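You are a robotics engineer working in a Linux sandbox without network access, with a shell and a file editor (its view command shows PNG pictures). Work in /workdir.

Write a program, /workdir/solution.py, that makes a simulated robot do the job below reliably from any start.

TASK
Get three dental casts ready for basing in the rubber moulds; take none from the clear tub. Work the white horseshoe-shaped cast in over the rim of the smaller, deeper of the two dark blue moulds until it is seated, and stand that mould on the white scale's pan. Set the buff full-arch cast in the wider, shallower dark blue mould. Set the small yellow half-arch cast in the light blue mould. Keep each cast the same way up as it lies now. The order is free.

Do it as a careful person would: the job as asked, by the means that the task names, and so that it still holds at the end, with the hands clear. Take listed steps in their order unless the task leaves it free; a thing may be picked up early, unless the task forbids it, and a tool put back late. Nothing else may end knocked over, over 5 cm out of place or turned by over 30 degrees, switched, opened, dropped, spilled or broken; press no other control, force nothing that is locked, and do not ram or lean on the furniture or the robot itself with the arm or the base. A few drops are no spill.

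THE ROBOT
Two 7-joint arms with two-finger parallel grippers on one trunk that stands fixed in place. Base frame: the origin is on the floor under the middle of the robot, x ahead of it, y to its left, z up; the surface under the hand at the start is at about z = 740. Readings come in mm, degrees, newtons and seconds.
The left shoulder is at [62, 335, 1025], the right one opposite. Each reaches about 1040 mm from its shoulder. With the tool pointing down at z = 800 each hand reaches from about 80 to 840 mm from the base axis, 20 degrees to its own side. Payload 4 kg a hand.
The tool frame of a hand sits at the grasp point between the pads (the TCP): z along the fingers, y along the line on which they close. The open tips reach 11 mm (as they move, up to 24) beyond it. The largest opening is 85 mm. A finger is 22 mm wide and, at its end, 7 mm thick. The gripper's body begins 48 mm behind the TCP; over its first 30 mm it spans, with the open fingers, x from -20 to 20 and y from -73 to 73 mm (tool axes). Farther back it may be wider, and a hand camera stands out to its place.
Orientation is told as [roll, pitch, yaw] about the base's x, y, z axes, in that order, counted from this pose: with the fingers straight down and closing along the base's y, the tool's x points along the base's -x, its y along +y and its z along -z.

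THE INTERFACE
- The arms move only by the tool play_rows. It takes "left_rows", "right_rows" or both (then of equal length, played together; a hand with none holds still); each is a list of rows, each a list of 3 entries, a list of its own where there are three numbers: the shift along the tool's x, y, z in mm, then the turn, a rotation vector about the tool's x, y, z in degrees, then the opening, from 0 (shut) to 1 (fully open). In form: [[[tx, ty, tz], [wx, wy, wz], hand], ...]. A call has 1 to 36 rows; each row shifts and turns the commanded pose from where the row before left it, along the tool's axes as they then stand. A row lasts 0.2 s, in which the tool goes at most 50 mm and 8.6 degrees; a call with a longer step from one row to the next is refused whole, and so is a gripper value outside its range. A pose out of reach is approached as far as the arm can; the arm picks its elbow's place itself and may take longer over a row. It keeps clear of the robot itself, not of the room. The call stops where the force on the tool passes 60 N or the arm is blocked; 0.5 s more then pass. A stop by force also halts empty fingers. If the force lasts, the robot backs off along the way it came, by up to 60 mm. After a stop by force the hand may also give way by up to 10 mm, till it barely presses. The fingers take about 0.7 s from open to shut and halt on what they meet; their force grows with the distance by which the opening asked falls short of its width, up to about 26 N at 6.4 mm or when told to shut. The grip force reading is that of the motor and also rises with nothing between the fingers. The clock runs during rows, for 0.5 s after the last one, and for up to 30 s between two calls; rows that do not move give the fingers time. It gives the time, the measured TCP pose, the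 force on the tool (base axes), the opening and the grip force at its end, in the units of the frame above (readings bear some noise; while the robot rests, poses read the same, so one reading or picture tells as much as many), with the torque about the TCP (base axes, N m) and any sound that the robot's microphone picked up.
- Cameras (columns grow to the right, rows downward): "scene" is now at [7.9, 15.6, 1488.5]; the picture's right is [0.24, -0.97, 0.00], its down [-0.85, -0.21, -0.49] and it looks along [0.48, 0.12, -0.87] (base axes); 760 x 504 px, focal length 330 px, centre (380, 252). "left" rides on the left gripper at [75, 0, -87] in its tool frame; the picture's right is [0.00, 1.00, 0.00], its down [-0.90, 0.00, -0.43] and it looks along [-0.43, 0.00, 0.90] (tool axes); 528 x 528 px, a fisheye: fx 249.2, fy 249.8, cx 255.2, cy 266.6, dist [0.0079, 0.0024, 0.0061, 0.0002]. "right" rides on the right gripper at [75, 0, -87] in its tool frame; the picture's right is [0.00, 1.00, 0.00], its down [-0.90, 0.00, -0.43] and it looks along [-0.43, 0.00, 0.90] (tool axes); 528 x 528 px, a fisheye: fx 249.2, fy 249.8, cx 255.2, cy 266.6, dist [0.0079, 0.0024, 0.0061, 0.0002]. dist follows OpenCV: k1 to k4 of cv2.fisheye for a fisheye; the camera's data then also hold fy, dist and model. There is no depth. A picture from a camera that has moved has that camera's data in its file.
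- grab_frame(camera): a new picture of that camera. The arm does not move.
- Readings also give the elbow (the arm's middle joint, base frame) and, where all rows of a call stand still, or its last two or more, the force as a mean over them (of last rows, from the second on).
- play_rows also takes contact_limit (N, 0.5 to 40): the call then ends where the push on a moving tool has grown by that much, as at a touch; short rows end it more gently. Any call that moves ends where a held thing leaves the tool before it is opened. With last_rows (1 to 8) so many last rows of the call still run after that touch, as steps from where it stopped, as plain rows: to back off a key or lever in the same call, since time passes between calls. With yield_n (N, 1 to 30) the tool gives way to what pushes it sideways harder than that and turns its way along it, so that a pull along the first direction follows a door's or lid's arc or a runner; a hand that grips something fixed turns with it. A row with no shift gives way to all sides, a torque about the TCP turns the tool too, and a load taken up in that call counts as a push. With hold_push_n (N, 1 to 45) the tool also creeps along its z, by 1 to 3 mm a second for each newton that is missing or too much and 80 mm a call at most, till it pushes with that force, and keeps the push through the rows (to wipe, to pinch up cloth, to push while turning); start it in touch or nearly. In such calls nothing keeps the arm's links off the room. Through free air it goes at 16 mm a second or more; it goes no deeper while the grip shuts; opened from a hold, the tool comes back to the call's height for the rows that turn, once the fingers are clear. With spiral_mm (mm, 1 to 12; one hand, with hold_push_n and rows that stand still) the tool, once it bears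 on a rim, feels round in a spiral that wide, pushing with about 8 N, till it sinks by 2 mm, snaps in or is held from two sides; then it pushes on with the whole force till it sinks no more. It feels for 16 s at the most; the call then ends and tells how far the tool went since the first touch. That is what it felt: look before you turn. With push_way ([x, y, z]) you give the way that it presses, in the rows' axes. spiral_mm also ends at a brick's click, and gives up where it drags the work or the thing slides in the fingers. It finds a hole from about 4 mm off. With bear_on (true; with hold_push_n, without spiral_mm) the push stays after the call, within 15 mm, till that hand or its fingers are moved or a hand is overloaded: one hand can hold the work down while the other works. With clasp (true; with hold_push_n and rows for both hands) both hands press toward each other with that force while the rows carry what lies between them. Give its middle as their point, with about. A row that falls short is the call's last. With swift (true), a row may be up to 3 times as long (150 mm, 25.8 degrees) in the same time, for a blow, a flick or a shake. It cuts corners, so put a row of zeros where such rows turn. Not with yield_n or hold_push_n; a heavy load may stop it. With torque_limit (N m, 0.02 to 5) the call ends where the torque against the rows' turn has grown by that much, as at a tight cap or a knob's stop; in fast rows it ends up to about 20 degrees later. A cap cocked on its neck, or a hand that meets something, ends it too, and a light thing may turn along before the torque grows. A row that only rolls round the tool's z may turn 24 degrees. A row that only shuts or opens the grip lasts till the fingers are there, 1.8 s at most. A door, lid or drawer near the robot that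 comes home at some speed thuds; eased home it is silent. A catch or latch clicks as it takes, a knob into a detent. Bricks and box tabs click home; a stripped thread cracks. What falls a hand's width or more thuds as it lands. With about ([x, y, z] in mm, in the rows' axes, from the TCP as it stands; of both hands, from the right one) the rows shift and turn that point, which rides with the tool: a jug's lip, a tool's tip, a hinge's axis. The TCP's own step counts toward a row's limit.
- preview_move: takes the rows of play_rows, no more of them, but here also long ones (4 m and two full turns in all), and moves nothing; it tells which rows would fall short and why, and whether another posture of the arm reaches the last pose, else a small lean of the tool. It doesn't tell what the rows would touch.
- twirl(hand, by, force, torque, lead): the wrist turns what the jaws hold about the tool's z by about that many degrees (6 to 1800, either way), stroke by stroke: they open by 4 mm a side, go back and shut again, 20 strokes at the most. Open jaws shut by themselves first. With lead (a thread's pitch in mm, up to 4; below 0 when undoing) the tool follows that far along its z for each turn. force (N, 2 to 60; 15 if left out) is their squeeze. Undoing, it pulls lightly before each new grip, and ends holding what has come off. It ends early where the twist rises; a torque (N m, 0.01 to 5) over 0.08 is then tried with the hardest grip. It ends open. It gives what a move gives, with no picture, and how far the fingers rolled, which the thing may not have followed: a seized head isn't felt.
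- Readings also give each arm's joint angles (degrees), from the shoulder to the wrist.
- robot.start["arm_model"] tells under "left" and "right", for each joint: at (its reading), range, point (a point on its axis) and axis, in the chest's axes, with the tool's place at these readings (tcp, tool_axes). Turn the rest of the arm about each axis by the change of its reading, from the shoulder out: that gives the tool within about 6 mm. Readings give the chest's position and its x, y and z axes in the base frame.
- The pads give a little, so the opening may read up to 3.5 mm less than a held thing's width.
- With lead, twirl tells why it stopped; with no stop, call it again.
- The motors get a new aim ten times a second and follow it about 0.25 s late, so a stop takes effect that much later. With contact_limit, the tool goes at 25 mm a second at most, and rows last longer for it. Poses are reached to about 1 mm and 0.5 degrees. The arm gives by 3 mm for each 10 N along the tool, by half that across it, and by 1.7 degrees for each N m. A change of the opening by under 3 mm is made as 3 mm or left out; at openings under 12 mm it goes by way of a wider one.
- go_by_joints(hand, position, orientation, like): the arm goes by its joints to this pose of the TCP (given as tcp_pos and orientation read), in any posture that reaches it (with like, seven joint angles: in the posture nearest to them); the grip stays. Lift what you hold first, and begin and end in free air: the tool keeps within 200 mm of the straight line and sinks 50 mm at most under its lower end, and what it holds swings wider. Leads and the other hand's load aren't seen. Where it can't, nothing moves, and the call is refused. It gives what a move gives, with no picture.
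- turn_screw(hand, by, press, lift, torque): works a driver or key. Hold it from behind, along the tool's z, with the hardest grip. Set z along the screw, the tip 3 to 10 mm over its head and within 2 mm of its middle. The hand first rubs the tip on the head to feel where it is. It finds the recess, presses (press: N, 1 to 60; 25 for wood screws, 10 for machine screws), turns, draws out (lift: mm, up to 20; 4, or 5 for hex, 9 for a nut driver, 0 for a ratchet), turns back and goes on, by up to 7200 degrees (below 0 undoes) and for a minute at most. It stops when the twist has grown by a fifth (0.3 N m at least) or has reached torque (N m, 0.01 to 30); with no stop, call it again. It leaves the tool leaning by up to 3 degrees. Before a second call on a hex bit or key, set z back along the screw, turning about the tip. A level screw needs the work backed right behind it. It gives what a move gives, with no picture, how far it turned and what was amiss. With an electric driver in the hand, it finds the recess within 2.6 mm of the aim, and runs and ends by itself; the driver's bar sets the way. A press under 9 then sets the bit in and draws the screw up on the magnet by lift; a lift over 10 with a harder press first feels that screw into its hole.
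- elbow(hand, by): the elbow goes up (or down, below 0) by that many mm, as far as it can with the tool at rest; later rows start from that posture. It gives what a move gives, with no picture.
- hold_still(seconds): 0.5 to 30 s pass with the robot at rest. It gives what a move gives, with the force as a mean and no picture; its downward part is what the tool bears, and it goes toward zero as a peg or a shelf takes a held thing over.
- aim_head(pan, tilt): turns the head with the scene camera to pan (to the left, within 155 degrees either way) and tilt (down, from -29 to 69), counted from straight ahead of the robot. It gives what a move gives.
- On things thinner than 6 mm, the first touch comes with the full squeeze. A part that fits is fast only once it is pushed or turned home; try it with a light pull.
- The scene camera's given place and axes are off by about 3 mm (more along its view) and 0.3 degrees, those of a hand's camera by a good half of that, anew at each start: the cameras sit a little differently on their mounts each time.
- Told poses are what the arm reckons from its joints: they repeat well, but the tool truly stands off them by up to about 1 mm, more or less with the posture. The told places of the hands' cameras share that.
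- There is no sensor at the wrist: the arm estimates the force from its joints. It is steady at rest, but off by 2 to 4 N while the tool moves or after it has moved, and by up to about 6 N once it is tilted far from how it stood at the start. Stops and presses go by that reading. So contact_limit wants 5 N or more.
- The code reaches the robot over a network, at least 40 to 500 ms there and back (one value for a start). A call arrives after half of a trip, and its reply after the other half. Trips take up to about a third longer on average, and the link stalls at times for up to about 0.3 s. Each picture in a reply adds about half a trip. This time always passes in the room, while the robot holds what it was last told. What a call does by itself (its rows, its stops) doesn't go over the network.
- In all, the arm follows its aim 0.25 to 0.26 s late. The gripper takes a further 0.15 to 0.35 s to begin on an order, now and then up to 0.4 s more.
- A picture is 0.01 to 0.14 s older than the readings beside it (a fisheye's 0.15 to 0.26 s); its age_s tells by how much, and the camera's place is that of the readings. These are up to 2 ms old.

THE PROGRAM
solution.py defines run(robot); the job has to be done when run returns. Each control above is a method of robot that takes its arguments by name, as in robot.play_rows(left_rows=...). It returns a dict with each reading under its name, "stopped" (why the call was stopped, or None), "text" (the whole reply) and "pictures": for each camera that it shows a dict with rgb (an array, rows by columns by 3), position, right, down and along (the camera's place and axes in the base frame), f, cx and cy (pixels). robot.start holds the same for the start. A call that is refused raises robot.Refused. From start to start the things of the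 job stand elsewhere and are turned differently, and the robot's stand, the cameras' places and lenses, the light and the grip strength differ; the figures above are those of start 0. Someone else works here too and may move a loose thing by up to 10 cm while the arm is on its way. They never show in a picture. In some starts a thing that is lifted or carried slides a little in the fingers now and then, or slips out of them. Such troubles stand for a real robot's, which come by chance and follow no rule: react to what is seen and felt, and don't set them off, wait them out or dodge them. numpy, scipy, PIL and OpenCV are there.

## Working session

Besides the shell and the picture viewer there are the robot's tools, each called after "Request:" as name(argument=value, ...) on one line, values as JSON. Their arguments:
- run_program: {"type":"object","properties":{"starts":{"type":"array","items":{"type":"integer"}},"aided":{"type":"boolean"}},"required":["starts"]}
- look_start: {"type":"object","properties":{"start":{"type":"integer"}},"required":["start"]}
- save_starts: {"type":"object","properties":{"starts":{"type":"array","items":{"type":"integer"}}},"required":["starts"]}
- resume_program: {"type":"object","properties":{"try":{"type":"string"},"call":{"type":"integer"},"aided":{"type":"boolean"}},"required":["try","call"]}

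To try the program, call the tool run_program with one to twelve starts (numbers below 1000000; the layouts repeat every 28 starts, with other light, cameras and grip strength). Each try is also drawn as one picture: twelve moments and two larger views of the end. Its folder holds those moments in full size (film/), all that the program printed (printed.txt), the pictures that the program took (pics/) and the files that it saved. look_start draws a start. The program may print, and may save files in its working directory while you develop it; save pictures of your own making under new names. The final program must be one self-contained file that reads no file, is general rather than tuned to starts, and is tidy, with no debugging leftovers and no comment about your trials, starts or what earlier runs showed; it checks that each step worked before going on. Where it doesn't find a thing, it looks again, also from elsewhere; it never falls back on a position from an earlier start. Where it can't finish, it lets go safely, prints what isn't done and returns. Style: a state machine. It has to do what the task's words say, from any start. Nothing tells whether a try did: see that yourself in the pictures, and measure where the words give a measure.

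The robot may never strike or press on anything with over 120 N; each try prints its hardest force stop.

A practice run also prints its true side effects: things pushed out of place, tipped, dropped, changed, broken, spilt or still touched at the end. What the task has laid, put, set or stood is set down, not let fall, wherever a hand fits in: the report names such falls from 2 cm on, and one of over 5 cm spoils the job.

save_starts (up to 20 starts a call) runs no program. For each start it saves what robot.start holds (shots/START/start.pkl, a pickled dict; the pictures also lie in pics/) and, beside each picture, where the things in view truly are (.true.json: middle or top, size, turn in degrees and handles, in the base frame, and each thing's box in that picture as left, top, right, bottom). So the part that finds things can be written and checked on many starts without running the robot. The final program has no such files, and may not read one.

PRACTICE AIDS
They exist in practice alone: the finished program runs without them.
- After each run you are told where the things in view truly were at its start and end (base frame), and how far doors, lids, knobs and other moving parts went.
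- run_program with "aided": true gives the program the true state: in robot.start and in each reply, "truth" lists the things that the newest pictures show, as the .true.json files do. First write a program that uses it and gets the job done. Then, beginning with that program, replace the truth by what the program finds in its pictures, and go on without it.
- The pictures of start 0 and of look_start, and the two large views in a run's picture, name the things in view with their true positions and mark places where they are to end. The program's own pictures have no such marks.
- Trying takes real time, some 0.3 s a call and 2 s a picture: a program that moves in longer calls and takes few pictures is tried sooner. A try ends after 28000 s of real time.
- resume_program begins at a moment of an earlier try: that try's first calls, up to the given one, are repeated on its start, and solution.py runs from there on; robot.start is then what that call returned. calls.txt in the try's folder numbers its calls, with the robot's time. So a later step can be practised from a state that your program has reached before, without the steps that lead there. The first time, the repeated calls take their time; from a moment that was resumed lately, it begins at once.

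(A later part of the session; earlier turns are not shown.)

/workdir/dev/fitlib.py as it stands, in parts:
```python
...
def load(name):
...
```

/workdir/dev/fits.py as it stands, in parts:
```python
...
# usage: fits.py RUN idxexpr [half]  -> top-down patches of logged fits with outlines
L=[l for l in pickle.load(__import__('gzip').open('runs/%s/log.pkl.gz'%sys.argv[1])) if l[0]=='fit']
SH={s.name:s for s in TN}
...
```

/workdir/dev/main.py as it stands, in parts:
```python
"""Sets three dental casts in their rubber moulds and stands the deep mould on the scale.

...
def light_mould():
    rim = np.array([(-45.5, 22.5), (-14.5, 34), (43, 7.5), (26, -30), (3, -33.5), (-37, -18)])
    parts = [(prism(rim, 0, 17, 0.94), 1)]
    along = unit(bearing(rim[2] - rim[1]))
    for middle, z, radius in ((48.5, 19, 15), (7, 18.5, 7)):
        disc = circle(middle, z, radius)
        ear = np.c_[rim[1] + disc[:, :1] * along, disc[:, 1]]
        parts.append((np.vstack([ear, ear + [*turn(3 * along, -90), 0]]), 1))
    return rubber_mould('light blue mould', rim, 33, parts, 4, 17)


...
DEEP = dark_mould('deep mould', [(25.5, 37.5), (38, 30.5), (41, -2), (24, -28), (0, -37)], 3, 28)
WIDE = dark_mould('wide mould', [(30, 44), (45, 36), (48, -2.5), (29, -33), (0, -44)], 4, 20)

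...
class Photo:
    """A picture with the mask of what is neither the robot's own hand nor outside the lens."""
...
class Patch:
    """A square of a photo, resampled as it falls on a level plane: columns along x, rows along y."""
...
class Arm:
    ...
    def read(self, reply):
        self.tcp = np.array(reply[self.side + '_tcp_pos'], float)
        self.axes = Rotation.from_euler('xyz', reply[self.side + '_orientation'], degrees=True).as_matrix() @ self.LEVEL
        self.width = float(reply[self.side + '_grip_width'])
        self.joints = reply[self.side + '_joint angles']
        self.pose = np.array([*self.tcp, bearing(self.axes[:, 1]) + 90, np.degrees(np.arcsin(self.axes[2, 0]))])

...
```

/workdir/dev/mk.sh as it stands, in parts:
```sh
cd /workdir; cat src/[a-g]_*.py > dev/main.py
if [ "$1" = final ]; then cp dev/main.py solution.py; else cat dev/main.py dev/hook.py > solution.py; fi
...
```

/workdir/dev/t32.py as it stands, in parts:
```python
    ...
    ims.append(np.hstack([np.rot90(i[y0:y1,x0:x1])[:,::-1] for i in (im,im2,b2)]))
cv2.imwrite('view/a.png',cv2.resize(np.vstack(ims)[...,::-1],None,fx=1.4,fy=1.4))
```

View /workdir/runs/033_start211/film.png

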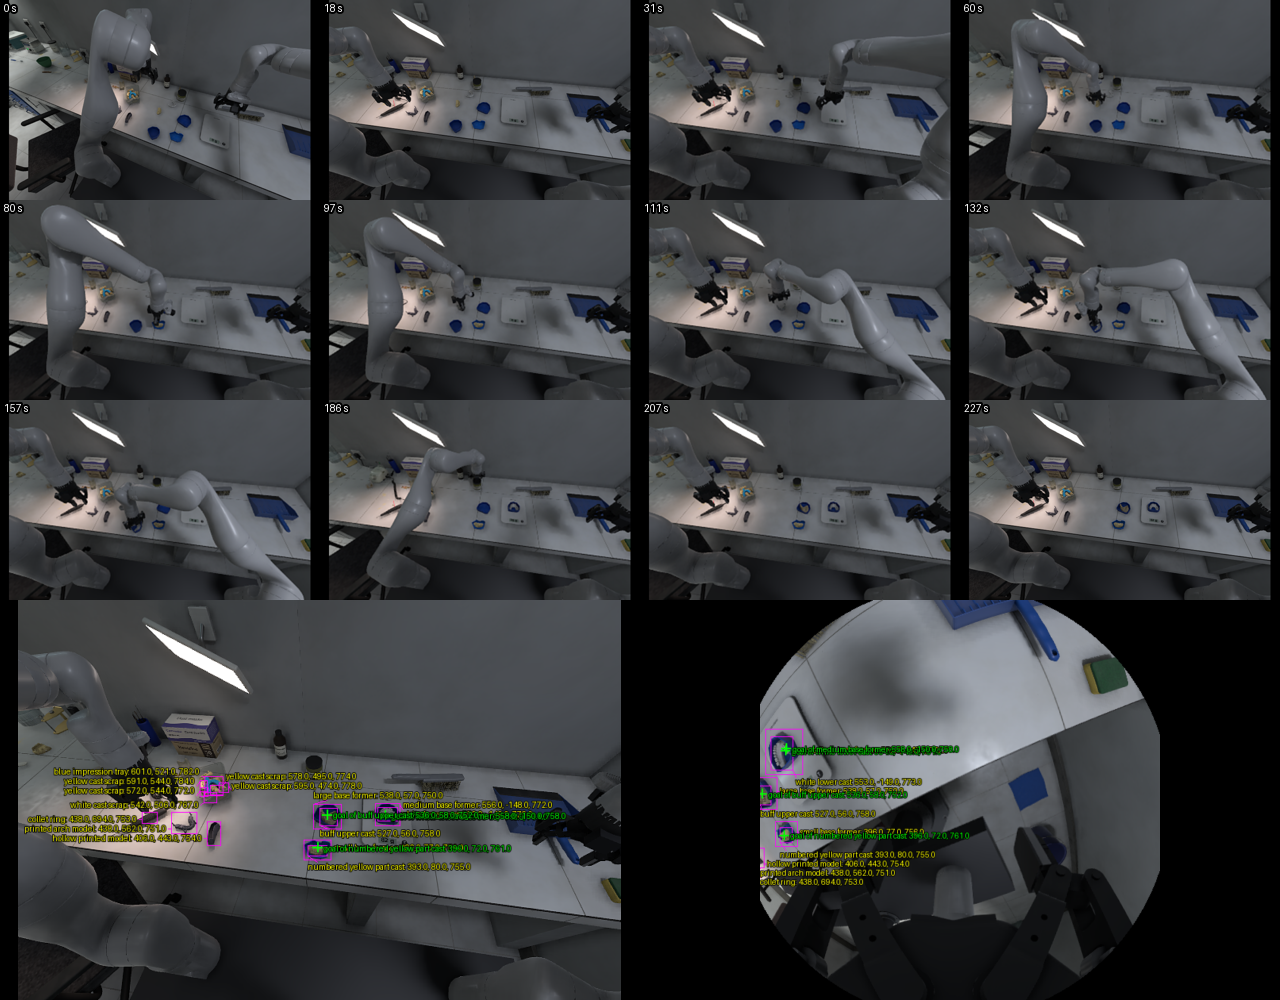

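```bash
cd /workdir && cat > dev/ends.py <<'E'
# close-ups of the last fit of each seated thing
import sys,pickle,gzip,glob; exec(open('dev/main.py').read())
rows=[]
for run in [r for a in sys.argv[1:] for r in sorted(glob.glob('runs/'+a))]:
    L=[l for l in pickle.load(gzip.open(run+'/log.pkl.gz')) if l[0]=='fit']
    row=[]
    for n in ('light blue mould','wide mould','deep mould'):
        l=[l for l in L if l[1]==n][-1]
        p=Patch(Photo(l[2]),l[5],l[5][2]+15,62,1.6); im=(255*(p.rgb/255)**0.7).astype(np.uint8).copy()
        cv2.putText(im,run.split('start')[1],(2,14),0,0.5,(255,0,0),1); row.append(im)
    rows.append(np.hstack(row))
if len(rows)%2: rows.append(rows[0]*0)
cv2.imwrite('view/a.png',np.vstack([np.hstack(rows[i:i+2]) for i in range(0,len(rows),2)])[...,::-1])
E
python3 dev/ends.py '033*'
```

```text
(no output)
```

View /workdir/view/a.png

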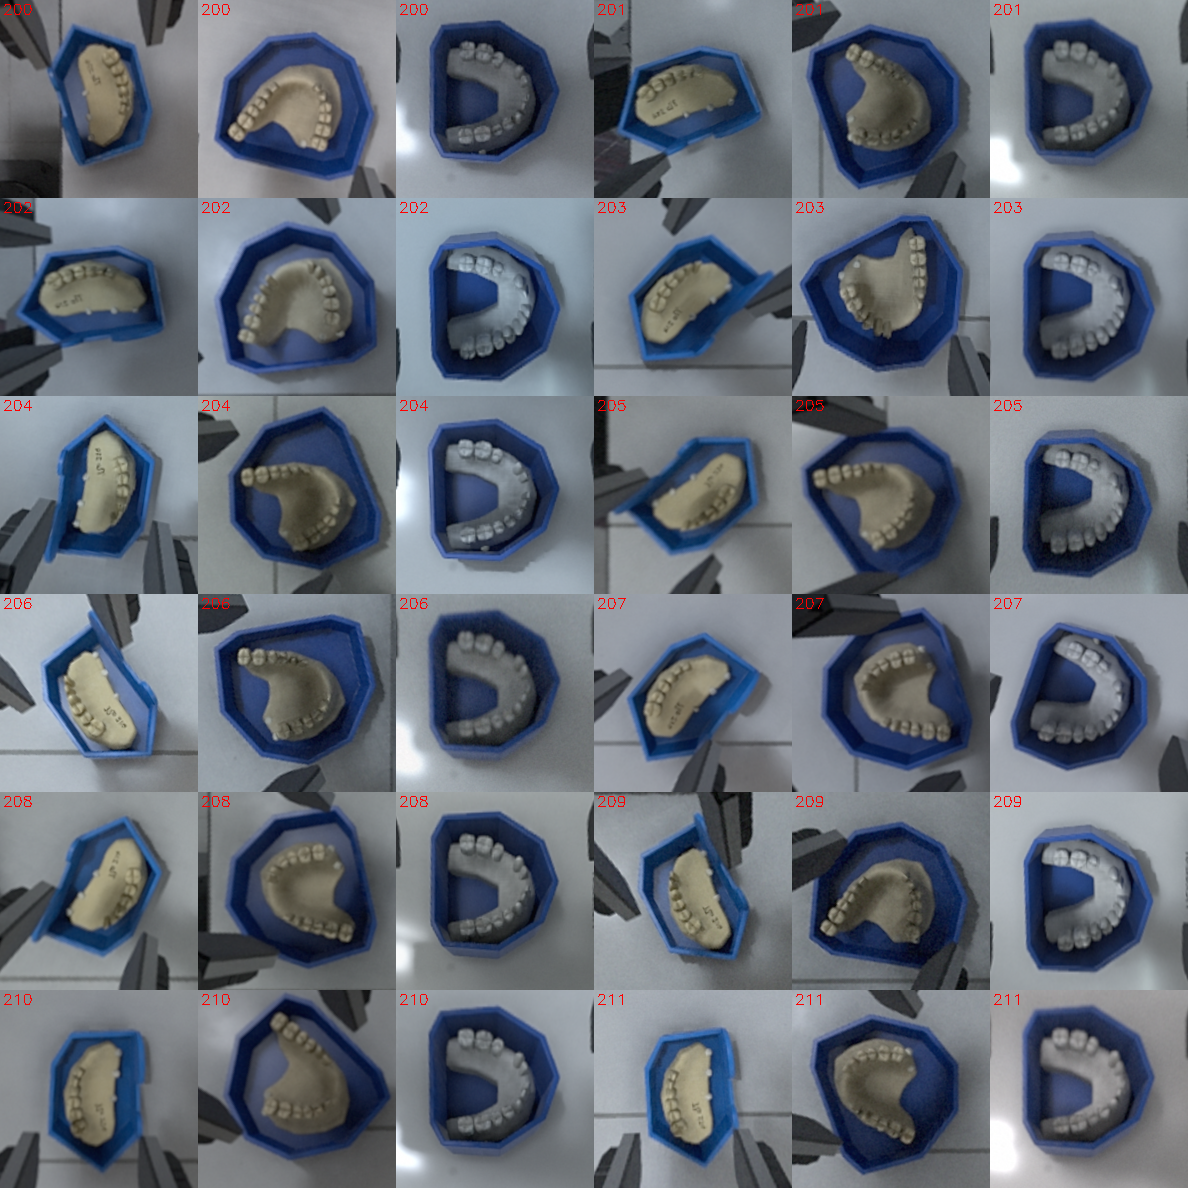

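Request:
run_program(starts=[212,213,214,215,216,217,218,219,220,221,222,223])

```text
start 212: the program ran to its end; ended at 217 s after 109 calls; force stops 0; side effects: none; picture: runs/034_start212/film.png
truly, at the start (base frame, mm): white lower cast middle [683.0, 274.0, 752.0], turned -59.0 degrees; medium base former middle [377.0, 283.0, 754.0], turned -88.0 degrees; kitchen scale pan top [608.0, -150.0, 758.0], turned -90.0 degrees; buff upper cast middle [468.0, 280.0, 754.0], turned -15.0 degrees; large base former middle [668.0, 77.0, 750.0], turned -92.0 degrees; numbered yellow part cast middle [449.0, 140.0, 751.0], turned 136.0 degrees; small base former middle [457.0, 4.0, 756.0], turned -164.0 degrees; blue impression tray middle [651.0, 522.0, 782.0], turned 139.0 degrees; yellow cast scrap middle [627.0, 496.0, 774.0], turned -121.0 degrees; yellow cast scrap middle [645.0, 474.0, 778.0], turned -130.0 degrees; white cast scrap middle [592.0, 506.0, 767.0], turned -66.0 degrees; yellow cast scrap middle [641.0, 545.0, 784.0], turned -157.0 degrees; yellow cast scrap middle [622.0, 544.0, 772.0], turned -146.0 degrees; buff cast scrap middle [623.0, 517.0, 765.0], turned -144.0 degrees; clear tub middle [653.0, 516.0, 774.0], turned -147.0 degrees; yellow upper cast middle [635.0, 483.0, 757.0], turned 33.0 degrees
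truly, at the end (base frame, mm): white lower cast middle [606.0, -149.0, 773.0], turned 91.0 degrees; medium base former middle [608.0, -148.0, 772.0], turned 91.0 degrees; kitchen scale pan top [608.0, -150.0, 758.0], turned -90.0 degrees; buff upper cast middle [675.0, 78.0, 758.0], turned -22.0 degrees; large base former middle [668.0, 77.0, 750.0], turned -92.0 degrees; numbered yellow part cast middle [462.0, 8.0, 755.0], turned -91.0 degrees; small base former middle [457.0, 4.0, 756.0], turned -164.0 degrees; hollow printed model middle [456.0, 443.0, 754.0], turned -90.0 degrees; printed arch model middle [488.0, 562.0, 751.0], turned -90.0 degrees; white cast scrap middle [592.0, 506.0, 767.0], turned -66.0 degrees; handpiece middle [484.0, 698.0, 753.0], turned 53.0 degrees; yellow cast scrap middle [627.0, 496.0, 774.0], turned -121.0 degrees; yellow cast scrap middle [622.0, 544.0, 772.0], turned -146.0 degrees; blue impression tray middle [651.0, 522.0, 782.0], turned 139.0 degrees; yellow cast scrap middle [641.0, 545.0, 784.0], turned -157.0 degrees; yellow cast scrap middle [645.0, 474.0, 778.0], turned -130.0 degrees
truly, parts that move: collet ring turns from 0 (shut) to 60 (open) degrees: 0 at the start, 0 to 0 on the way, 0 at the end; kitchen scale tare button slides from 0 (shut) to 2 (open) mm: -0 at the start, -0 to -0 on the way, -0 at the end
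Done: the three casts are in their moulds, and the deep mould stands on the scale.

start 213: the program ran to its end; ended at 225 s after 109 calls; force stops 0; side effects: none; picture: runs/034_start213/film.png
truly, at the start (base frame, mm): white lower cast middle [490.0, 195.0, 752.0], turned 147.0 degrees; medium base former middle [637.0, 135.0, 754.0], turned 174.0 degrees; kitchen scale pan top [608.0, -200.0, 758.0], turned -90.0 degrees; buff upper cast middle [760.0, 290.0, 754.0], turned -55.0 degrees; large base former middle [796.0, -65.0, 750.0], turned -112.0 degrees; numbered yellow part cast middle [461.0, 333.0, 751.0], turned -111.0 degrees; small base former middle [602.0, -33.0, 756.0], turned 29.0 degrees; hollow printed model middle [456.0, 393.0, 754.0], turned -90.0 degrees; yellow cast scrap middle [645.0, 424.0, 778.0], turned -130.0 degrees; white cast scrap middle [592.0, 456.0, 767.0], turned -66.0 degrees; yellow cast scrap middle [628.0, 445.0, 774.0], turned -121.0 degrees; kitchen scale tare button middle [504.0, -255.0, 759.0], slid to -0.0 (shut 0.0, open 2.0); blue impression tray middle [651.0, 471.0, 782.0], turned 139.0 degrees; yellow upper cast middle [635.0, 433.0, 757.0], turned 33.0 degrees; kitchen scale middle [590.0, -200.0, 749.0], turned -90.0 degrees; buff cast scrap middle [624.0, 467.0, 765.0], turned -144.0 degrees
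truly, at the end (base frame, mm): white lower cast middle [606.0, -197.0, 773.0], turned 104.0 degrees; medium base former middle [606.0, -198.0, 772.0], turned 108.0 degrees; kitchen scale pan top [608.0, -200.0, 758.0], turned -90.0 degrees; buff upper cast middle [801.0, -64.0, 758.0], turned -113.0 degrees; large base former middle [796.0, -65.0, 750.0], turned -112.0 degrees; numbered yellow part cast middle [599.0, -39.0, 755.0], turned -101.0 degrees; small base former middle [602.0, -34.0, 756.0], turned 29.0 degrees; hollow printed model middle [456.0, 393.0, 754.0], turned -90.0 degrees; printed arch model middle [488.0, 512.0, 751.0], turned -90.0 degrees; collet ring middle [488.0, 644.0, 753.0], turned to 0.0 degrees (shut 0.0, open 60.0); handpiece middle [484.0, 648.0, 753.0], turned 53.0 degrees; white cast scrap middle [592.0, 456.0, 767.0], turned -66.0 degrees; kitchen scale tare button middle [504.0, -255.0, 759.0], slid to -0.0 (shut 0.0, open 2.0); yellow cast scrap middle [622.0, 494.0, 772.0], turned -146.0 degrees; yellow cast scrap middle [628.0, 445.0, 774.0], turned -121.0 degrees; yellow cast scrap middle [641.0, 494.0, 784.0], turned -157.0 degrees
truly, parts that move: kitchen scale tare button slides from 0 (shut) to 2 (open) mm: -0 at the start, -0 to -0 on the way, -0 at the end; collet ring turns from 0 (shut) to 60 (open) degrees: 0 at the start, 0 to 0 on the way, 0 at the end
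Done: the three casts are in their moulds, and the deep mould stands on the scale.

start 214: the program ran to its end; ended at 209 s after 108 calls; force stops 0; side effects: none; picture: runs/034_start214/film.png
truly, at the start (base frame, mm): white lower cast middle [461.0, 345.0, 752.0], turned 138.0 degrees; medium base former middle [519.0, 200.0, 754.0], turned 87.0 degrees; kitchen scale pan top [558.0, -150.0, 758.0], turned -90.0 degrees; buff upper cast middle [602.0, 356.0, 754.0], turned 5.0 degrees; large base former middle [800.0, -77.0, 750.0], turned 146.0 degrees; numbered yellow part cast middle [416.0, 205.0, 751.0], turned 176.0 degrees; small base former middle [409.0, 59.0, 756.0], turned -91.0 degrees; yellow cast scrap middle [595.0, 474.0, 778.0], turned -130.0 degrees; yellow cast scrap middle [578.0, 495.0, 774.0], turned -121.0 degrees; blue impression tray middle [601.0, 521.0, 782.0], turned 139.0 degrees; white cast scrap middle [542.0, 506.0, 767.0], turned -66.0 degrees; yellow upper cast middle [585.0, 483.0, 757.0], turned 33.0 degrees; buff cast scrap middle [574.0, 517.0, 765.0], turned -144.0 degrees; hollow printed model middle [406.0, 443.0, 754.0], turned -90.0 degrees; kitchen scale middle [540.0, -150.0, 749.0], turned -90.0 degrees; clear tub middle [604.0, 515.0, 774.0], turned -148.0 degrees
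truly, at the end (base frame, mm): white lower cast middle [554.0, -149.0, 773.0], turned 93.0 degrees; medium base former middle [557.0, -149.0, 772.0], turned 92.0 degrees; kitchen scale pan top [558.0, -150.0, 758.0], turned -90.0 degrees; buff upper cast middle [799.0, -78.0, 758.0], turned -125.0 degrees; large base former middle [800.0, -76.0, 750.0], turned 146.0 degrees; numbered yellow part cast middle [406.0, 65.0, 755.0], turned -19.0 degrees; small base former middle [409.0, 59.0, 756.0], turned -91.0 degrees; hollow printed model middle [406.0, 443.0, 754.0], turned -90.0 degrees; printed arch model middle [438.0, 562.0, 751.0], turned -90.0 degrees; white cast scrap middle [542.0, 506.0, 767.0], turned -66.0 degrees; yellow cast scrap middle [578.0, 495.0, 774.0], turned -121.0 degrees; yellow cast scrap middle [572.0, 544.0, 772.0], turned -146.0 degrees; blue impression tray middle [601.0, 521.0, 782.0], turned 139.0 degrees; yellow cast scrap middle [595.0, 474.0, 778.0], turned -130.0 degrees; yellow cast scrap middle [591.0, 544.0, 784.0], turned -157.0 degrees; collet ring middle [438.0, 694.0, 753.0], turned to 0.0 degrees (shut 0.0, open 60.0)
truly, parts that move: kitchen scale tare button slides from 0 (shut) to 2 (open) mm: -0 at the start, -0 to -0 on the way, -0 at the end; collet ring turns from 0 (shut) to 60 (open) degrees: 0 at the start, 0 to 0 on the way, 0 at the end
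Done: the three casts are in their moulds, and the deep mould stands on the scale.

start 215: the program ran to its end; ended at 300 s after 141 calls; force stops 0; side effects: none; picture: runs/034_start215/film.png
truly, at the start (base frame, mm): white lower cast middle [382.0, 226.0, 752.0], turned 78.0 degrees; medium base former middle [511.0, 316.0, 754.0], turned 173.0 degrees; kitchen scale pan top [608.0, -200.0, 758.0], turned -90.0 degrees; buff upper cast middle [652.0, 327.0, 754.0], turned -86.0 degrees; large base former middle [811.0, -124.0, 750.0], turned 59.0 degrees; numbered yellow part cast middle [472.0, 172.0, 751.0], turned 172.0 degrees; small base former middle [388.0, -87.0, 756.0], turned -71.0 degrees; hollow printed model middle [456.0, 393.0, 754.0], turned -90.0 degrees; yellow cast scrap middle [645.0, 424.0, 778.0], turned -130.0 degrees; white cast scrap middle [592.0, 456.0, 767.0], turned -66.0 degrees; yellow cast scrap middle [628.0, 445.0, 774.0], turned -121.0 degrees; blue impression tray middle [651.0, 471.0, 782.0], turned 139.0 degrees; buff cast scrap middle [624.0, 467.0, 765.0], turned -144.0 degrees; yellow cast scrap middle [641.0, 494.0, 784.0], turned -157.0 degrees; yellow upper cast middle [635.0, 433.0, 757.0], turned 33.0 degrees; yellow cast scrap middle [622.0, 494.0, 772.0], turned -146.0 degrees
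truly, at the end (base frame, mm): white lower cast middle [607.0, -198.0, 773.0], turned 92.0 degrees; medium base former middle [610.0, -199.0, 772.0], turned 92.0 degrees; kitchen scale pan top [608.0, -200.0, 758.0], turned -90.0 degrees; buff upper cast middle [806.0, -122.0, 758.0], turned -113.0 degrees; large base former middle [811.0, -124.0, 750.0], turned 59.0 degrees; numbered yellow part cast middle [384.0, -86.0, 755.0], turned -1.0 degrees; small base former middle [389.0, -88.0, 756.0], turned -71.0 degrees; hollow printed model middle [456.0, 393.0, 754.0], turned -90.0 degrees; printed arch model middle [488.0, 512.0, 751.0], turned -90.0 degrees; collet ring middle [488.0, 644.0, 753.0], turned to 0.0 degrees (shut 0.0, open 60.0); handpiece middle [484.0, 648.0, 753.0], turned 53.0 degrees; white cast scrap middle [592.0, 456.0, 767.0], turned -66.0 degrees; kitchen scale tare button middle [504.0, -255.0, 759.0], slid to -0.0 (shut 0.0, open 2.0); yellow cast scrap middle [622.0, 494.0, 772.0], turned -146.0 degrees; yellow cast scrap middle [628.0, 445.0, 774.0], turned -121.0 degrees; yellow cast scrap middle [641.0, 494.0, 784.0], turned -157.0 degrees
truly, parts that move: collet ring turns from 0 (shut) to 60 (open) degrees: 0 at the start, 0 to 0 on the way, 0 at the end; kitchen scale tare button slides from 0 (shut) to 2 (open) mm: -0 at the start, -0 to -0 on the way, -0 at the end
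Done: the three casts are in their moulds, and the deep mould stands on the scale.

start 216: the program ran to its end; ended at 261 s after 137 calls; force stops 0; side effects: none; picture: runs/034_start216/film.png
truly, at the start (base frame, mm): white lower cast middle [620.0, 305.0, 752.0], turned 129.0 degrees; medium base former middle [738.0, 223.0, 754.0], turned -104.0 degrees; kitchen scale pan top [608.0, -200.0, 758.0], turned -90.0 degrees; buff upper cast middle [446.0, 279.0, 754.0], turned 112.0 degrees; large base former middle [737.0, -33.0, 750.0], turned 92.0 degrees; numbered yellow part cast middle [563.0, 77.0, 751.0], turned -150.0 degrees; small base former middle [386.0, -173.0, 756.0], turned 65.0 degrees; hollow printed model middle [456.0, 393.0, 754.0], turned -90.0 degrees; yellow cast scrap middle [645.0, 424.0, 778.0], turned -130.0 degrees; white cast scrap middle [592.0, 456.0, 767.0], turned -66.0 degrees; yellow cast scrap middle [627.0, 446.0, 774.0], turned -121.0 degrees; blue impression tray middle [651.0, 472.0, 782.0], turned 139.0 degrees; yellow upper cast middle [635.0, 433.0, 757.0], turned 33.0 degrees; buff cast scrap middle [623.0, 467.0, 765.0], turned -144.0 degrees; yellow cast scrap middle [641.0, 495.0, 784.0], turned -157.0 degrees; yellow cast scrap middle [622.0, 494.0, 772.0], turned -146.0 degrees
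truly, at the end (base frame, mm): white lower cast middle [605.0, -196.0, 773.0], turned 108.0 degrees; medium base former middle [607.0, -196.0, 772.0], turned 107.0 degrees; kitchen scale pan top [608.0, -200.0, 758.0], turned -90.0 degrees; buff upper cast middle [731.0, -35.0, 758.0], turned 122.0 degrees; large base former middle [737.0, -33.0, 750.0], turned 92.0 degrees; numbered yellow part cast middle [387.0, -180.0, 755.0], turned 136.0 degrees; small base former middle [386.0, -173.0, 756.0], turned 65.0 degrees; hollow printed model middle [456.0, 393.0, 754.0], turned -90.0 degrees; printed arch model middle [488.0, 512.0, 751.0], turned -90.0 degrees; collet ring middle [488.0, 644.0, 753.0], turned to 0.0 degrees (shut 0.0, open 60.0); handpiece middle [484.0, 648.0, 753.0], turned 53.0 degrees; white cast scrap middle [592.0, 456.0, 767.0], turned -66.0 degrees; kitchen scale tare button middle [504.0, -255.0, 759.0], slid to -0.0 (shut 0.0, open 2.0); yellow cast scrap middle [622.0, 494.0, 772.0], turned -146.0 degrees; yellow cast scrap middle [627.0, 446.0, 774.0], turned -121.0 degrees; buff cast scrap middle [623.0, 467.0, 765.0], turned -144.0 degrees
truly, parts that move: collet ring turns from 0 (shut) to 60 (open) degrees: 0 at the start, 0 to 0 on the way, 0 at the end; kitchen scale tare button slides from 0 (shut) to 2 (open) mm: -0 at the start, -0 to -0 on the way, -0 at the end
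Setback: the left arm was stopped: stopped in row 21 (left hand): the held thing left the tool; the commanded pose is now the measured one
Done: the three casts are in their moulds, and the deep mould stands on the scale.

start 217: the program ran to its end; ended at 455 s after 195 calls; force stops 0; side effects: none; picture: runs/034_start217/film.png
truly, at the start (base frame, mm): white lower cast middle [461.0, 320.0, 752.0], turned 169.0 degrees; medium base former middle [391.0, 226.0, 754.0], turned -86.0 degrees; kitchen scale pan top [608.0, -200.0, 758.0], turned -90.0 degrees; buff upper cast middle [792.0, 224.0, 754.0], turned -118.0 degrees; large base former middle [679.0, -16.0, 750.0], turned -172.0 degrees; numbered yellow part cast middle [669.0, 126.0, 751.0], turned -2.0 degrees; small base former middle [511.0, -26.0, 756.0], turned -46.0 degrees; hollow printed model middle [456.0, 393.0, 754.0], turned -90.0 degrees; yellow cast scrap middle [645.0, 424.0, 778.0], turned -130.0 degrees; kitchen scale middle [590.0, -200.0, 749.0], turned -90.0 degrees; white cast scrap middle [592.0, 456.0, 767.0], turned -66.0 degrees; yellow cast scrap middle [628.0, 445.0, 774.0], turned -121.0 degrees; kitchen scale tare button middle [504.0, -255.0, 759.0], slid to -0.0 (shut 0.0, open 2.0); blue impression tray middle [651.0, 471.0, 782.0], turned 139.0 degrees; yellow upper cast middle [635.0, 433.0, 757.0], turned 33.0 degrees; buff cast scrap middle [624.0, 467.0, 765.0], turned -144.0 degrees
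truly, at the end (base frame, mm): white lower cast middle [606.0, -202.0, 773.0], turned 90.0 degrees; medium base former middle [609.0, -202.0, 772.0], turned 90.0 degrees; kitchen scale pan top [608.0, -200.0, 758.0], turned -90.0 degrees; buff upper cast middle [680.0, -21.0, 758.0], turned -104.0 degrees; large base former middle [679.0, -16.0, 750.0], turned -172.0 degrees; numbered yellow part cast middle [512.0, -24.0, 755.0], turned 24.0 degrees; small base former middle [512.0, -26.0, 756.0], turned -45.0 degrees; hollow printed model middle [456.0, 393.0, 754.0], turned -90.0 degrees; printed arch model middle [488.0, 512.0, 751.0], turned -90.0 degrees; collet ring middle [488.0, 644.0, 753.0], turned to 0.0 degrees (shut 0.0, open 60.0); handpiece middle [484.0, 648.0, 753.0], turned 53.0 degrees; white cast scrap middle [592.0, 456.0, 767.0], turned -66.0 degrees; kitchen scale tare button middle [504.0, -255.0, 759.0], slid to -0.0 (shut 0.0, open 2.0); yellow cast scrap middle [622.0, 494.0, 772.0], turned -146.0 degrees; yellow cast scrap middle [628.0, 445.0, 774.0], turned -121.0 degrees; yellow cast scrap middle [641.0, 494.0, 784.0], turned -157.0 degrees
truly, parts that move: kitchen scale tare button slides from 0 (shut) to 2 (open) mm: -0 at the start, -0 to -0 on the way, -0 at the end; collet ring turns from 0 (shut) to 60 (open) degrees: 0 at the start, 0 to 0 on the way, 0 at the end
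Setback: the left arm was stopped: stopped in row 5 (left hand): the held thing left the tool; the commanded pose is now the measured one
Setback: the fingers find no hold on the yellow cast
Done: the three casts are in their moulds, and the deep mould stands on the scale.

start 218: the program ran to its end; ended at 280 s after 135 calls; force stops 0; side effects: none; picture: runs/034_start218/film.png
truly, at the start (base frame, mm): white lower cast middle [520.0, 271.0, 752.0], turned -134.0 degrees; medium base former middle [657.0, 180.0, 754.0], turned 87.0 degrees; kitchen scale pan top [658.0, -150.0, 758.0], turned -90.0 degrees; buff upper cast middle [840.0, 334.0, 754.0], turned -126.0 degrees; large base former middle [834.0, 28.0, 750.0], turned -84.0 degrees; numbered yellow part cast middle [666.0, 316.0, 751.0], turned -35.0 degrees; small base former middle [441.0, -98.0, 756.0], turned -25.0 degrees; kitchen scale tare button middle [554.0, -205.0, 759.0], slid to -0.0 (shut 0.0, open 2.0); kitchen scale middle [640.0, -150.0, 749.0], turned -90.0 degrees; hollow printed model middle [506.0, 443.0, 754.0], turned -90.0 degrees; white cast scrap middle [642.0, 506.0, 767.0], turned -66.0 degrees; yellow cast scrap middle [695.0, 474.0, 778.0], turned -130.0 degrees; printed arch model middle [538.0, 562.0, 751.0], turned -90.0 degrees; yellow cast scrap middle [678.0, 495.0, 774.0], turned -121.0 degrees; bench brush middle [830.0, -300.0, 779.0], turned -80.0 degrees; yellow upper cast middle [685.0, 483.0, 757.0], turned 33.0 degrees
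truly, at the end (base frame, mm): white lower cast middle [656.0, -145.0, 773.0], turned 156.0 degrees; medium base former middle [657.0, -143.0, 772.0], turned 155.0 degrees; kitchen scale pan top [658.0, -150.0, 758.0], turned -90.0 degrees; buff upper cast middle [836.0, 31.0, 758.0], turned -86.0 degrees; large base former middle [834.0, 28.0, 750.0], turned -84.0 degrees; numbered yellow part cast middle [435.0, -100.0, 755.0], turned 45.0 degrees; small base former middle [441.0, -98.0, 756.0], turned -25.0 degrees; hollow printed model middle [506.0, 443.0, 754.0], turned -90.0 degrees; printed arch model middle [538.0, 562.0, 751.0], turned -90.0 degrees; white cast scrap middle [642.0, 506.0, 767.0], turned -66.0 degrees; collet ring middle [538.0, 694.0, 753.0], turned to 0.0 degrees (shut 0.0, open 60.0); handpiece middle [534.0, 698.0, 753.0], turned 53.0 degrees; yellow cast scrap middle [678.0, 495.0, 774.0], turned -121.0 degrees; yellow cast scrap middle [672.0, 544.0, 772.0], turned -146.0 degrees; buff cast scrap middle [674.0, 517.0, 765.0], turned -144.0 degrees; kitchen scale tare button middle [554.0, -205.0, 759.0], slid to -0.0 (shut 0.0, open 2.0)
truly, parts that move: kitchen scale tare button slides from 0 (shut) to 2 (open) mm: -0 at the start, -0 to -0 on the way, -0 at the end; collet ring turns from 0 (shut) to 60 (open) degrees: 0 at the start, 0 to 0 on the way, 0 at the end
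Setback: the left arm was stopped: stopped in row 22 (left hand): the held thing left the tool; the commanded pose is now the measured one
Done: the three casts are in their moulds, and the deep mould stands on the scale.

start 219: the program ran to its end; ended at 266 s after 138 calls; force stops 0; side effects: none; picture: runs/034_start219/film.png
truly, at the start (base frame, mm): white lower cast middle [658.0, 109.0, 752.0], turned 7.0 degrees; medium base former middle [549.0, 120.0, 754.0], turned 40.0 degrees; kitchen scale pan top [608.0, -250.0, 758.0], turned -90.0 degrees; buff upper cast middle [804.0, 175.0, 754.0], turned -55.0 degrees; large base former middle [820.0, -169.0, 750.0], turned -124.0 degrees; numbered yellow part cast middle [455.0, 149.0, 751.0], turned 169.0 degrees; small base former middle [457.0, -73.0, 756.0], turned 86.0 degrees; kitchen scale tare button middle [504.0, -305.0, 759.0], slid to -0.0 (shut 0.0, open 2.0); hollow printed model middle [456.0, 343.0, 754.0], turned -90.0 degrees; kitchen scale middle [590.0, -250.0, 749.0], turned -90.0 degrees; white cast scrap middle [592.0, 406.0, 767.0], turned -66.0 degrees; yellow cast scrap middle [645.0, 374.0, 778.0], turned -130.0 degrees; yellow cast scrap middle [628.0, 395.0, 774.0], turned -121.0 degrees; blue impression tray middle [651.0, 421.0, 782.0], turned 139.0 degrees; yellow upper cast middle [635.0, 383.0, 757.0], turned 33.0 degrees; printed arch model middle [488.0, 462.0, 751.0], turned -90.0 degrees
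truly, at the end (base frame, mm): white lower cast middle [607.0, -251.0, 773.0], turned 93.0 degrees; medium base former middle [607.0, -251.0, 772.0], turned 90.0 degrees; kitchen scale pan top [608.0, -250.0, 758.0], turned -90.0 degrees; buff upper cast middle [821.0, -172.0, 758.0], turned -35.0 degrees; large base former middle [820.0, -169.0, 750.0], turned -124.0 degrees; numbered yellow part cast middle [459.0, -81.0, 755.0], turned 157.0 degrees; small base former middle [457.0, -73.0, 756.0], turned 85.0 degrees; printed arch model middle [488.0, 462.0, 751.0], turned -90.0 degrees; hollow printed model middle [456.0, 343.0, 754.0], turned -90.0 degrees; handpiece middle [484.0, 598.0, 753.0], turned 53.0 degrees; collet ring middle [488.0, 594.0, 753.0], turned to 0.0 degrees (shut 0.0, open 60.0); kitchen scale tare button middle [504.0, -305.0, 759.0], slid to -0.0 (shut 0.0, open 2.0); white cast scrap middle [592.0, 406.0, 767.0], turned -66.0 degrees; premolar denture tooth middle [523.0, 633.0, 743.0], turned -40.0 degrees; pink wax rod middle [528.0, 628.0, 742.0], turned -141.0 degrees; yellow cast scrap middle [622.0, 444.0, 772.0], turned -146.0 degrees
truly, parts that move: kitchen scale tare button slides from 0 (shut) to 2 (open) mm: -0 at the start, -0 to -0 on the way, -0 at the end; collet ring turns from 0 (shut) to 60 (open) degrees: 0 at the start, 0 to 0 on the way, 0 at the end
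Setback: the fingers find no hold on the white cast
Done: the three casts are in their moulds, and the deep mould stands on the scale.

start 220: the program ran to its end; ended at 231 s after 124 calls; force stops 0; side effects: none; picture: runs/034_start220/film.png
truly, at the start (base frame, mm): white lower cast middle [427.0, 234.0, 752.0], turned -109.0 degrees; medium base former middle [743.0, 133.0, 754.0], turned -167.0 degrees; kitchen scale pan top [658.0, -200.0, 758.0], turned -90.0 degrees; buff upper cast middle [856.0, 389.0, 754.0], turned -74.0 degrees; large base former middle [565.0, -36.0, 750.0], turned -20.0 degrees; numbered yellow part cast middle [598.0, 155.0, 751.0], turned 160.0 degrees; small base former middle [448.0, -145.0, 756.0], turned 7.0 degrees; kitchen scale tare button middle [554.0, -255.0, 759.0], slid to -0.0 (shut 0.0, open 2.0); kitchen scale middle [640.0, -200.0, 749.0], turned -90.0 degrees; hollow printed model middle [506.0, 393.0, 754.0], turned -90.0 degrees; white cast scrap middle [642.0, 456.0, 767.0], turned -66.0 degrees; yellow cast scrap middle [695.0, 424.0, 778.0], turned -130.0 degrees; yellow cast scrap middle [678.0, 445.0, 774.0], turned -121.0 degrees; blue impression tray middle [701.0, 471.0, 782.0], turned 139.0 degrees; printed arch model middle [538.0, 512.0, 751.0], turned -90.0 degrees; buff cast scrap middle [674.0, 467.0, 765.0], turned -144.0 degrees
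truly, at the end (base frame, mm): white lower cast middle [653.0, -200.0, 773.0], turned 89.0 degrees; medium base former middle [655.0, -200.0, 772.0], turned 90.0 degrees; kitchen scale pan top [658.0, -200.0, 758.0], turned -90.0 degrees; buff upper cast middle [568.0, -33.0, 758.0], turned 167.0 degrees; large base former middle [565.0, -36.0, 750.0], turned -20.0 degrees; numbered yellow part cast middle [444.0, -151.0, 755.0], turned 78.0 degrees; small base former middle [448.0, -145.0, 756.0], turned 7.0 degrees; hollow printed model middle [506.0, 393.0, 754.0], turned -90.0 degrees; printed arch model middle [538.0, 512.0, 751.0], turned -90.0 degrees; handpiece middle [534.0, 648.0, 753.0], turned 53.0 degrees; collet ring middle [538.0, 644.0, 753.0], turned to 0.0 degrees (shut 0.0, open 60.0); white cast scrap middle [642.0, 456.0, 767.0], turned -66.0 degrees; kitchen scale tare button middle [554.0, -255.0, 759.0], slid to -0.0 (shut 0.0, open 2.0); yellow cast scrap middle [672.0, 494.0, 772.0], turned -146.0 degrees; buff cast scrap middle [674.0, 467.0, 765.0], turned -144.0 degrees; yellow cast scrap middle [678.0, 445.0, 774.0], turned -121.0 degrees
truly, parts that move: kitchen scale tare button slides from 0 (shut) to 2 (open) mm: -0 at the start, -0 to -0 on the way, -0 at the end; collet ring turns from 0 (shut) to 60 (open) degrees: 0 at the start, 0 to 0 on the way, 0 at the end
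Done: the three casts are in their moulds, and the deep mould stands on the scale.

start 221: the program ran to its end; ended at 269 s after 140 calls; force stops 0; side effects: none; picture: runs/034_start221/film.png
truly, at the start (base frame, mm): white lower cast middle [526.0, 302.0, 752.0], turned 25.0 degrees; medium base former middle [639.0, 195.0, 754.0], turned 150.0 degrees; kitchen scale pan top [558.0, -150.0, 758.0], turned -90.0 degrees; buff upper cast middle [805.0, 422.0, 754.0], turned -37.0 degrees; large base former middle [762.0, -74.0, 750.0], turned 73.0 degrees; numbered yellow part cast middle [330.0, 300.0, 751.0], turned -24.0 degrees; small base former middle [445.0, 71.0, 756.0], turned -168.0 degrees; blue impression tray middle [601.0, 521.0, 782.0], turned 139.0 degrees; yellow cast scrap middle [595.0, 474.0, 778.0], turned -130.0 degrees; yellow cast scrap middle [578.0, 495.0, 774.0], turned -121.0 degrees; yellow cast scrap middle [591.0, 544.0, 784.0], turned -157.0 degrees; white cast scrap middle [542.0, 506.0, 767.0], turned -66.0 degrees; yellow cast scrap middle [572.0, 544.0, 772.0], turned -146.0 degrees; buff cast scrap middle [574.0, 517.0, 765.0], turned -144.0 degrees; clear tub middle [604.0, 515.0, 774.0], turned -148.0 degrees; yellow upper cast middle [585.0, 483.0, 757.0], turned 33.0 degrees
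truly, at the end (base frame, mm): white lower cast middle [554.0, -150.0, 773.0], turned 88.0 degrees; medium base former middle [557.0, -151.0, 772.0], turned 89.0 degrees; kitchen scale pan top [558.0, -150.0, 758.0], turned -90.0 degrees; buff upper cast middle [758.0, -72.0, 758.0], turned -98.0 degrees; large base former middle [762.0, -74.0, 750.0], turned 73.0 degrees; numbered yellow part cast middle [451.0, 76.0, 755.0], turned -95.0 degrees; small base former middle [445.0, 71.0, 756.0], turned -168.0 degrees; hollow printed model middle [406.0, 443.0, 754.0], turned -90.0 degrees; printed arch model middle [438.0, 562.0, 751.0], turned -90.0 degrees; white cast scrap middle [542.0, 506.0, 767.0], turned -66.0 degrees; yellow cast scrap middle [578.0, 495.0, 774.0], turned -121.0 degrees; yellow cast scrap middle [572.0, 544.0, 772.0], turned -146.0 degrees; blue impression tray middle [601.0, 521.0, 782.0], turned 139.0 degrees; yellow cast scrap middle [595.0, 474.0, 778.0], turned -130.0 degrees; yellow cast scrap middle [591.0, 544.0, 784.0], turned -157.0 degrees; collet ring middle [438.0, 694.0, 753.0], turned to 0.0 degrees (shut 0.0, open 60.0)
truly, parts that move: kitchen scale tare button slides from 0 (shut) to 2 (open) mm: -0 at the start, -0 to -0 on the way, -0 at the end; collet ring turns from 0 (shut) to 60 (open) degrees: 0 at the start, 0 to 0 on the way, 0 at the end
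Done: the three casts are in their moulds, and the deep mould stands on the scale.

start 222: the program ran to its end; ended at 240 s after 126 calls; force stops 0; side effects: none; picture: runs/034_start222/film.png
truly, at the start (base frame, mm): white lower cast middle [644.0, 186.0, 752.0], turned 169.0 degrees; medium base former middle [475.0, 164.0, 754.0], turned -80.0 degrees; kitchen scale pan top [658.0, -250.0, 758.0], turned -90.0 degrees; buff upper cast middle [873.0, 323.0, 754.0], turned 129.0 degrees; large base former middle [882.0, -115.0, 750.0], turned 58.0 degrees; numbered yellow part cast middle [621.0, 88.0, 751.0], turned 22.0 degrees; small base former middle [485.0, -59.0, 756.0], turned -123.0 degrees; hollow printed model middle [506.0, 343.0, 754.0], turned -90.0 degrees; white cast scrap middle [642.0, 406.0, 767.0], turned -66.0 degrees; yellow cast scrap middle [695.0, 374.0, 778.0], turned -130.0 degrees; yellow cast scrap middle [677.0, 396.0, 774.0], turned -121.0 degrees; blue impression tray middle [701.0, 422.0, 782.0], turned 139.0 degrees; yellow upper cast middle [685.0, 383.0, 757.0], turned 33.0 degrees; printed arch model middle [538.0, 462.0, 751.0], turned -90.0 degrees; yellow cast scrap middle [691.0, 445.0, 784.0], turned -157.0 degrees; yellow cast scrap middle [672.0, 444.0, 772.0], turned -146.0 degrees
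truly, at the end (base frame, mm): white lower cast middle [654.0, -251.0, 773.0], turned 91.0 degrees; medium base former middle [657.0, -251.0, 772.0], turned 90.0 degrees; kitchen scale pan top [658.0, -250.0, 758.0], turned -90.0 degrees; buff upper cast middle [878.0, -111.0, 758.0], turned -113.0 degrees; large base former middle [882.0, -115.0, 750.0], turned 58.0 degrees; numbered yellow part cast middle [486.0, -53.0, 755.0], turned -56.0 degrees; small base former middle [486.0, -59.0, 756.0], turned -123.0 degrees; printed arch model middle [538.0, 462.0, 751.0], turned -90.0 degrees; hollow printed model middle [506.0, 343.0, 754.0], turned -90.0 degrees; handpiece middle [534.0, 598.0, 753.0], turned 53.0 degrees; collet ring middle [538.0, 594.0, 753.0], turned to 0.0 degrees (shut 0.0, open 60.0); kitchen scale tare button middle [554.0, -305.0, 759.0], slid to -0.0 (shut 0.0, open 2.0); white cast scrap middle [642.0, 406.0, 767.0], turned -66.0 degrees; yellow cast scrap middle [672.0, 444.0, 772.0], turned -146.0 degrees; yellow cast scrap middle [691.0, 445.0, 784.0], turned -157.0 degrees; yellow cast scrap middle [677.0, 396.0, 774.0], turned -121.0 degrees
truly, parts that move: collet ring turns from 0 (shut) to 60 (open) degrees: 0 at the start, 0 to 0 on the way, 0 at the end; kitchen scale tare button slides from 0 (shut) to 2 (open) mm: -0 at the start, -0 to -0 on the way, -0 at the end
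Done: the three casts are in their moulds, and the deep mould stands on the scale.

start 223: the program ran to its end; ended at 221 s after 108 calls; force stops 0; side effects: none; picture: runs/034_start223/film.png
truly, at the start (base frame, mm): white lower cast middle [397.0, 54.0, 752.0], turned 26.0 degrees; medium base former middle [378.0, 299.0, 754.0], turned -127.0 degrees; kitchen scale pan top [558.0, -200.0, 758.0], turned -90.0 degrees; buff upper cast middle [754.0, 246.0, 754.0], turned 152.0 degrees; large base former middle [517.0, 12.0, 750.0], turned 141.0 degrees; numbered yellow part cast middle [504.0, 233.0, 751.0], turned -55.0 degrees; small base former middle [361.0, -83.0, 756.0], turned -43.0 degrees; hollow printed model middle [406.0, 393.0, 754.0], turned -90.0 degrees; white cast scrap middle [542.0, 456.0, 767.0], turned -66.0 degrees; yellow cast scrap middle [595.0, 424.0, 778.0], turned -130.0 degrees; yellow cast scrap middle [578.0, 445.0, 774.0], turned -121.0 degrees; blue impression tray middle [601.0, 471.0, 782.0], turned 139.0 degrees; kitchen scale middle [540.0, -200.0, 749.0], turned -90.0 degrees; yellow cast scrap middle [591.0, 494.0, 784.0], turned -157.0 degrees; buff cast scrap middle [574.0, 467.0, 765.0], turned -144.0 degrees; printed arch model middle [438.0, 512.0, 751.0], turned -90.0 degrees
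truly, at the end (base frame, mm): white lower cast middle [557.0, -198.0, 773.0], turned -77.0 degrees; medium base former middle [555.0, -199.0, 772.0], turned -77.0 degrees; kitchen scale pan top [558.0, -200.0, 758.0], turned -90.0 degrees; buff upper cast middle [514.0, 8.0, 758.0], turned -29.0 degrees; large base former middle [518.0, 12.0, 750.0], turned 141.0 degrees; numbered yellow part cast middle [358.0, -82.0, 755.0], turned 23.0 degrees; small base former middle [361.0, -83.0, 756.0], turned -43.0 degrees; hollow printed model middle [406.0, 393.0, 754.0], turned -90.0 degrees; printed arch model middle [438.0, 512.0, 751.0], turned -90.0 degrees; white cast scrap middle [542.0, 456.0, 767.0], turned -66.0 degrees; collet ring middle [438.0, 644.0, 753.0], turned to 0.0 degrees (shut 0.0, open 60.0); handpiece middle [434.0, 648.0, 753.0], turned 53.0 degrees; yellow cast scrap middle [572.0, 494.0, 772.0], turned -146.0 degrees; yellow cast scrap middle [578.0, 445.0, 774.0], turned -121.0 degrees; yellow cast scrap middle [591.0, 494.0, 784.0], turned -157.0 degrees; blue impression tray middle [601.0, 471.0, 782.0], turned 139.0 degrees
truly, parts that move: collet ring turns from 0 (shut) to 60 (open) degrees: 0 at the start, 0 to 0 on the way, 0 at the end; kitchen scale tare button slides from 0 (shut) to 2 (open) mm: -0 at the start, -0 to -0 on the way, -0 at the end
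Done: the three casts are in their moulds, and the deep mould stands on the scale.
```

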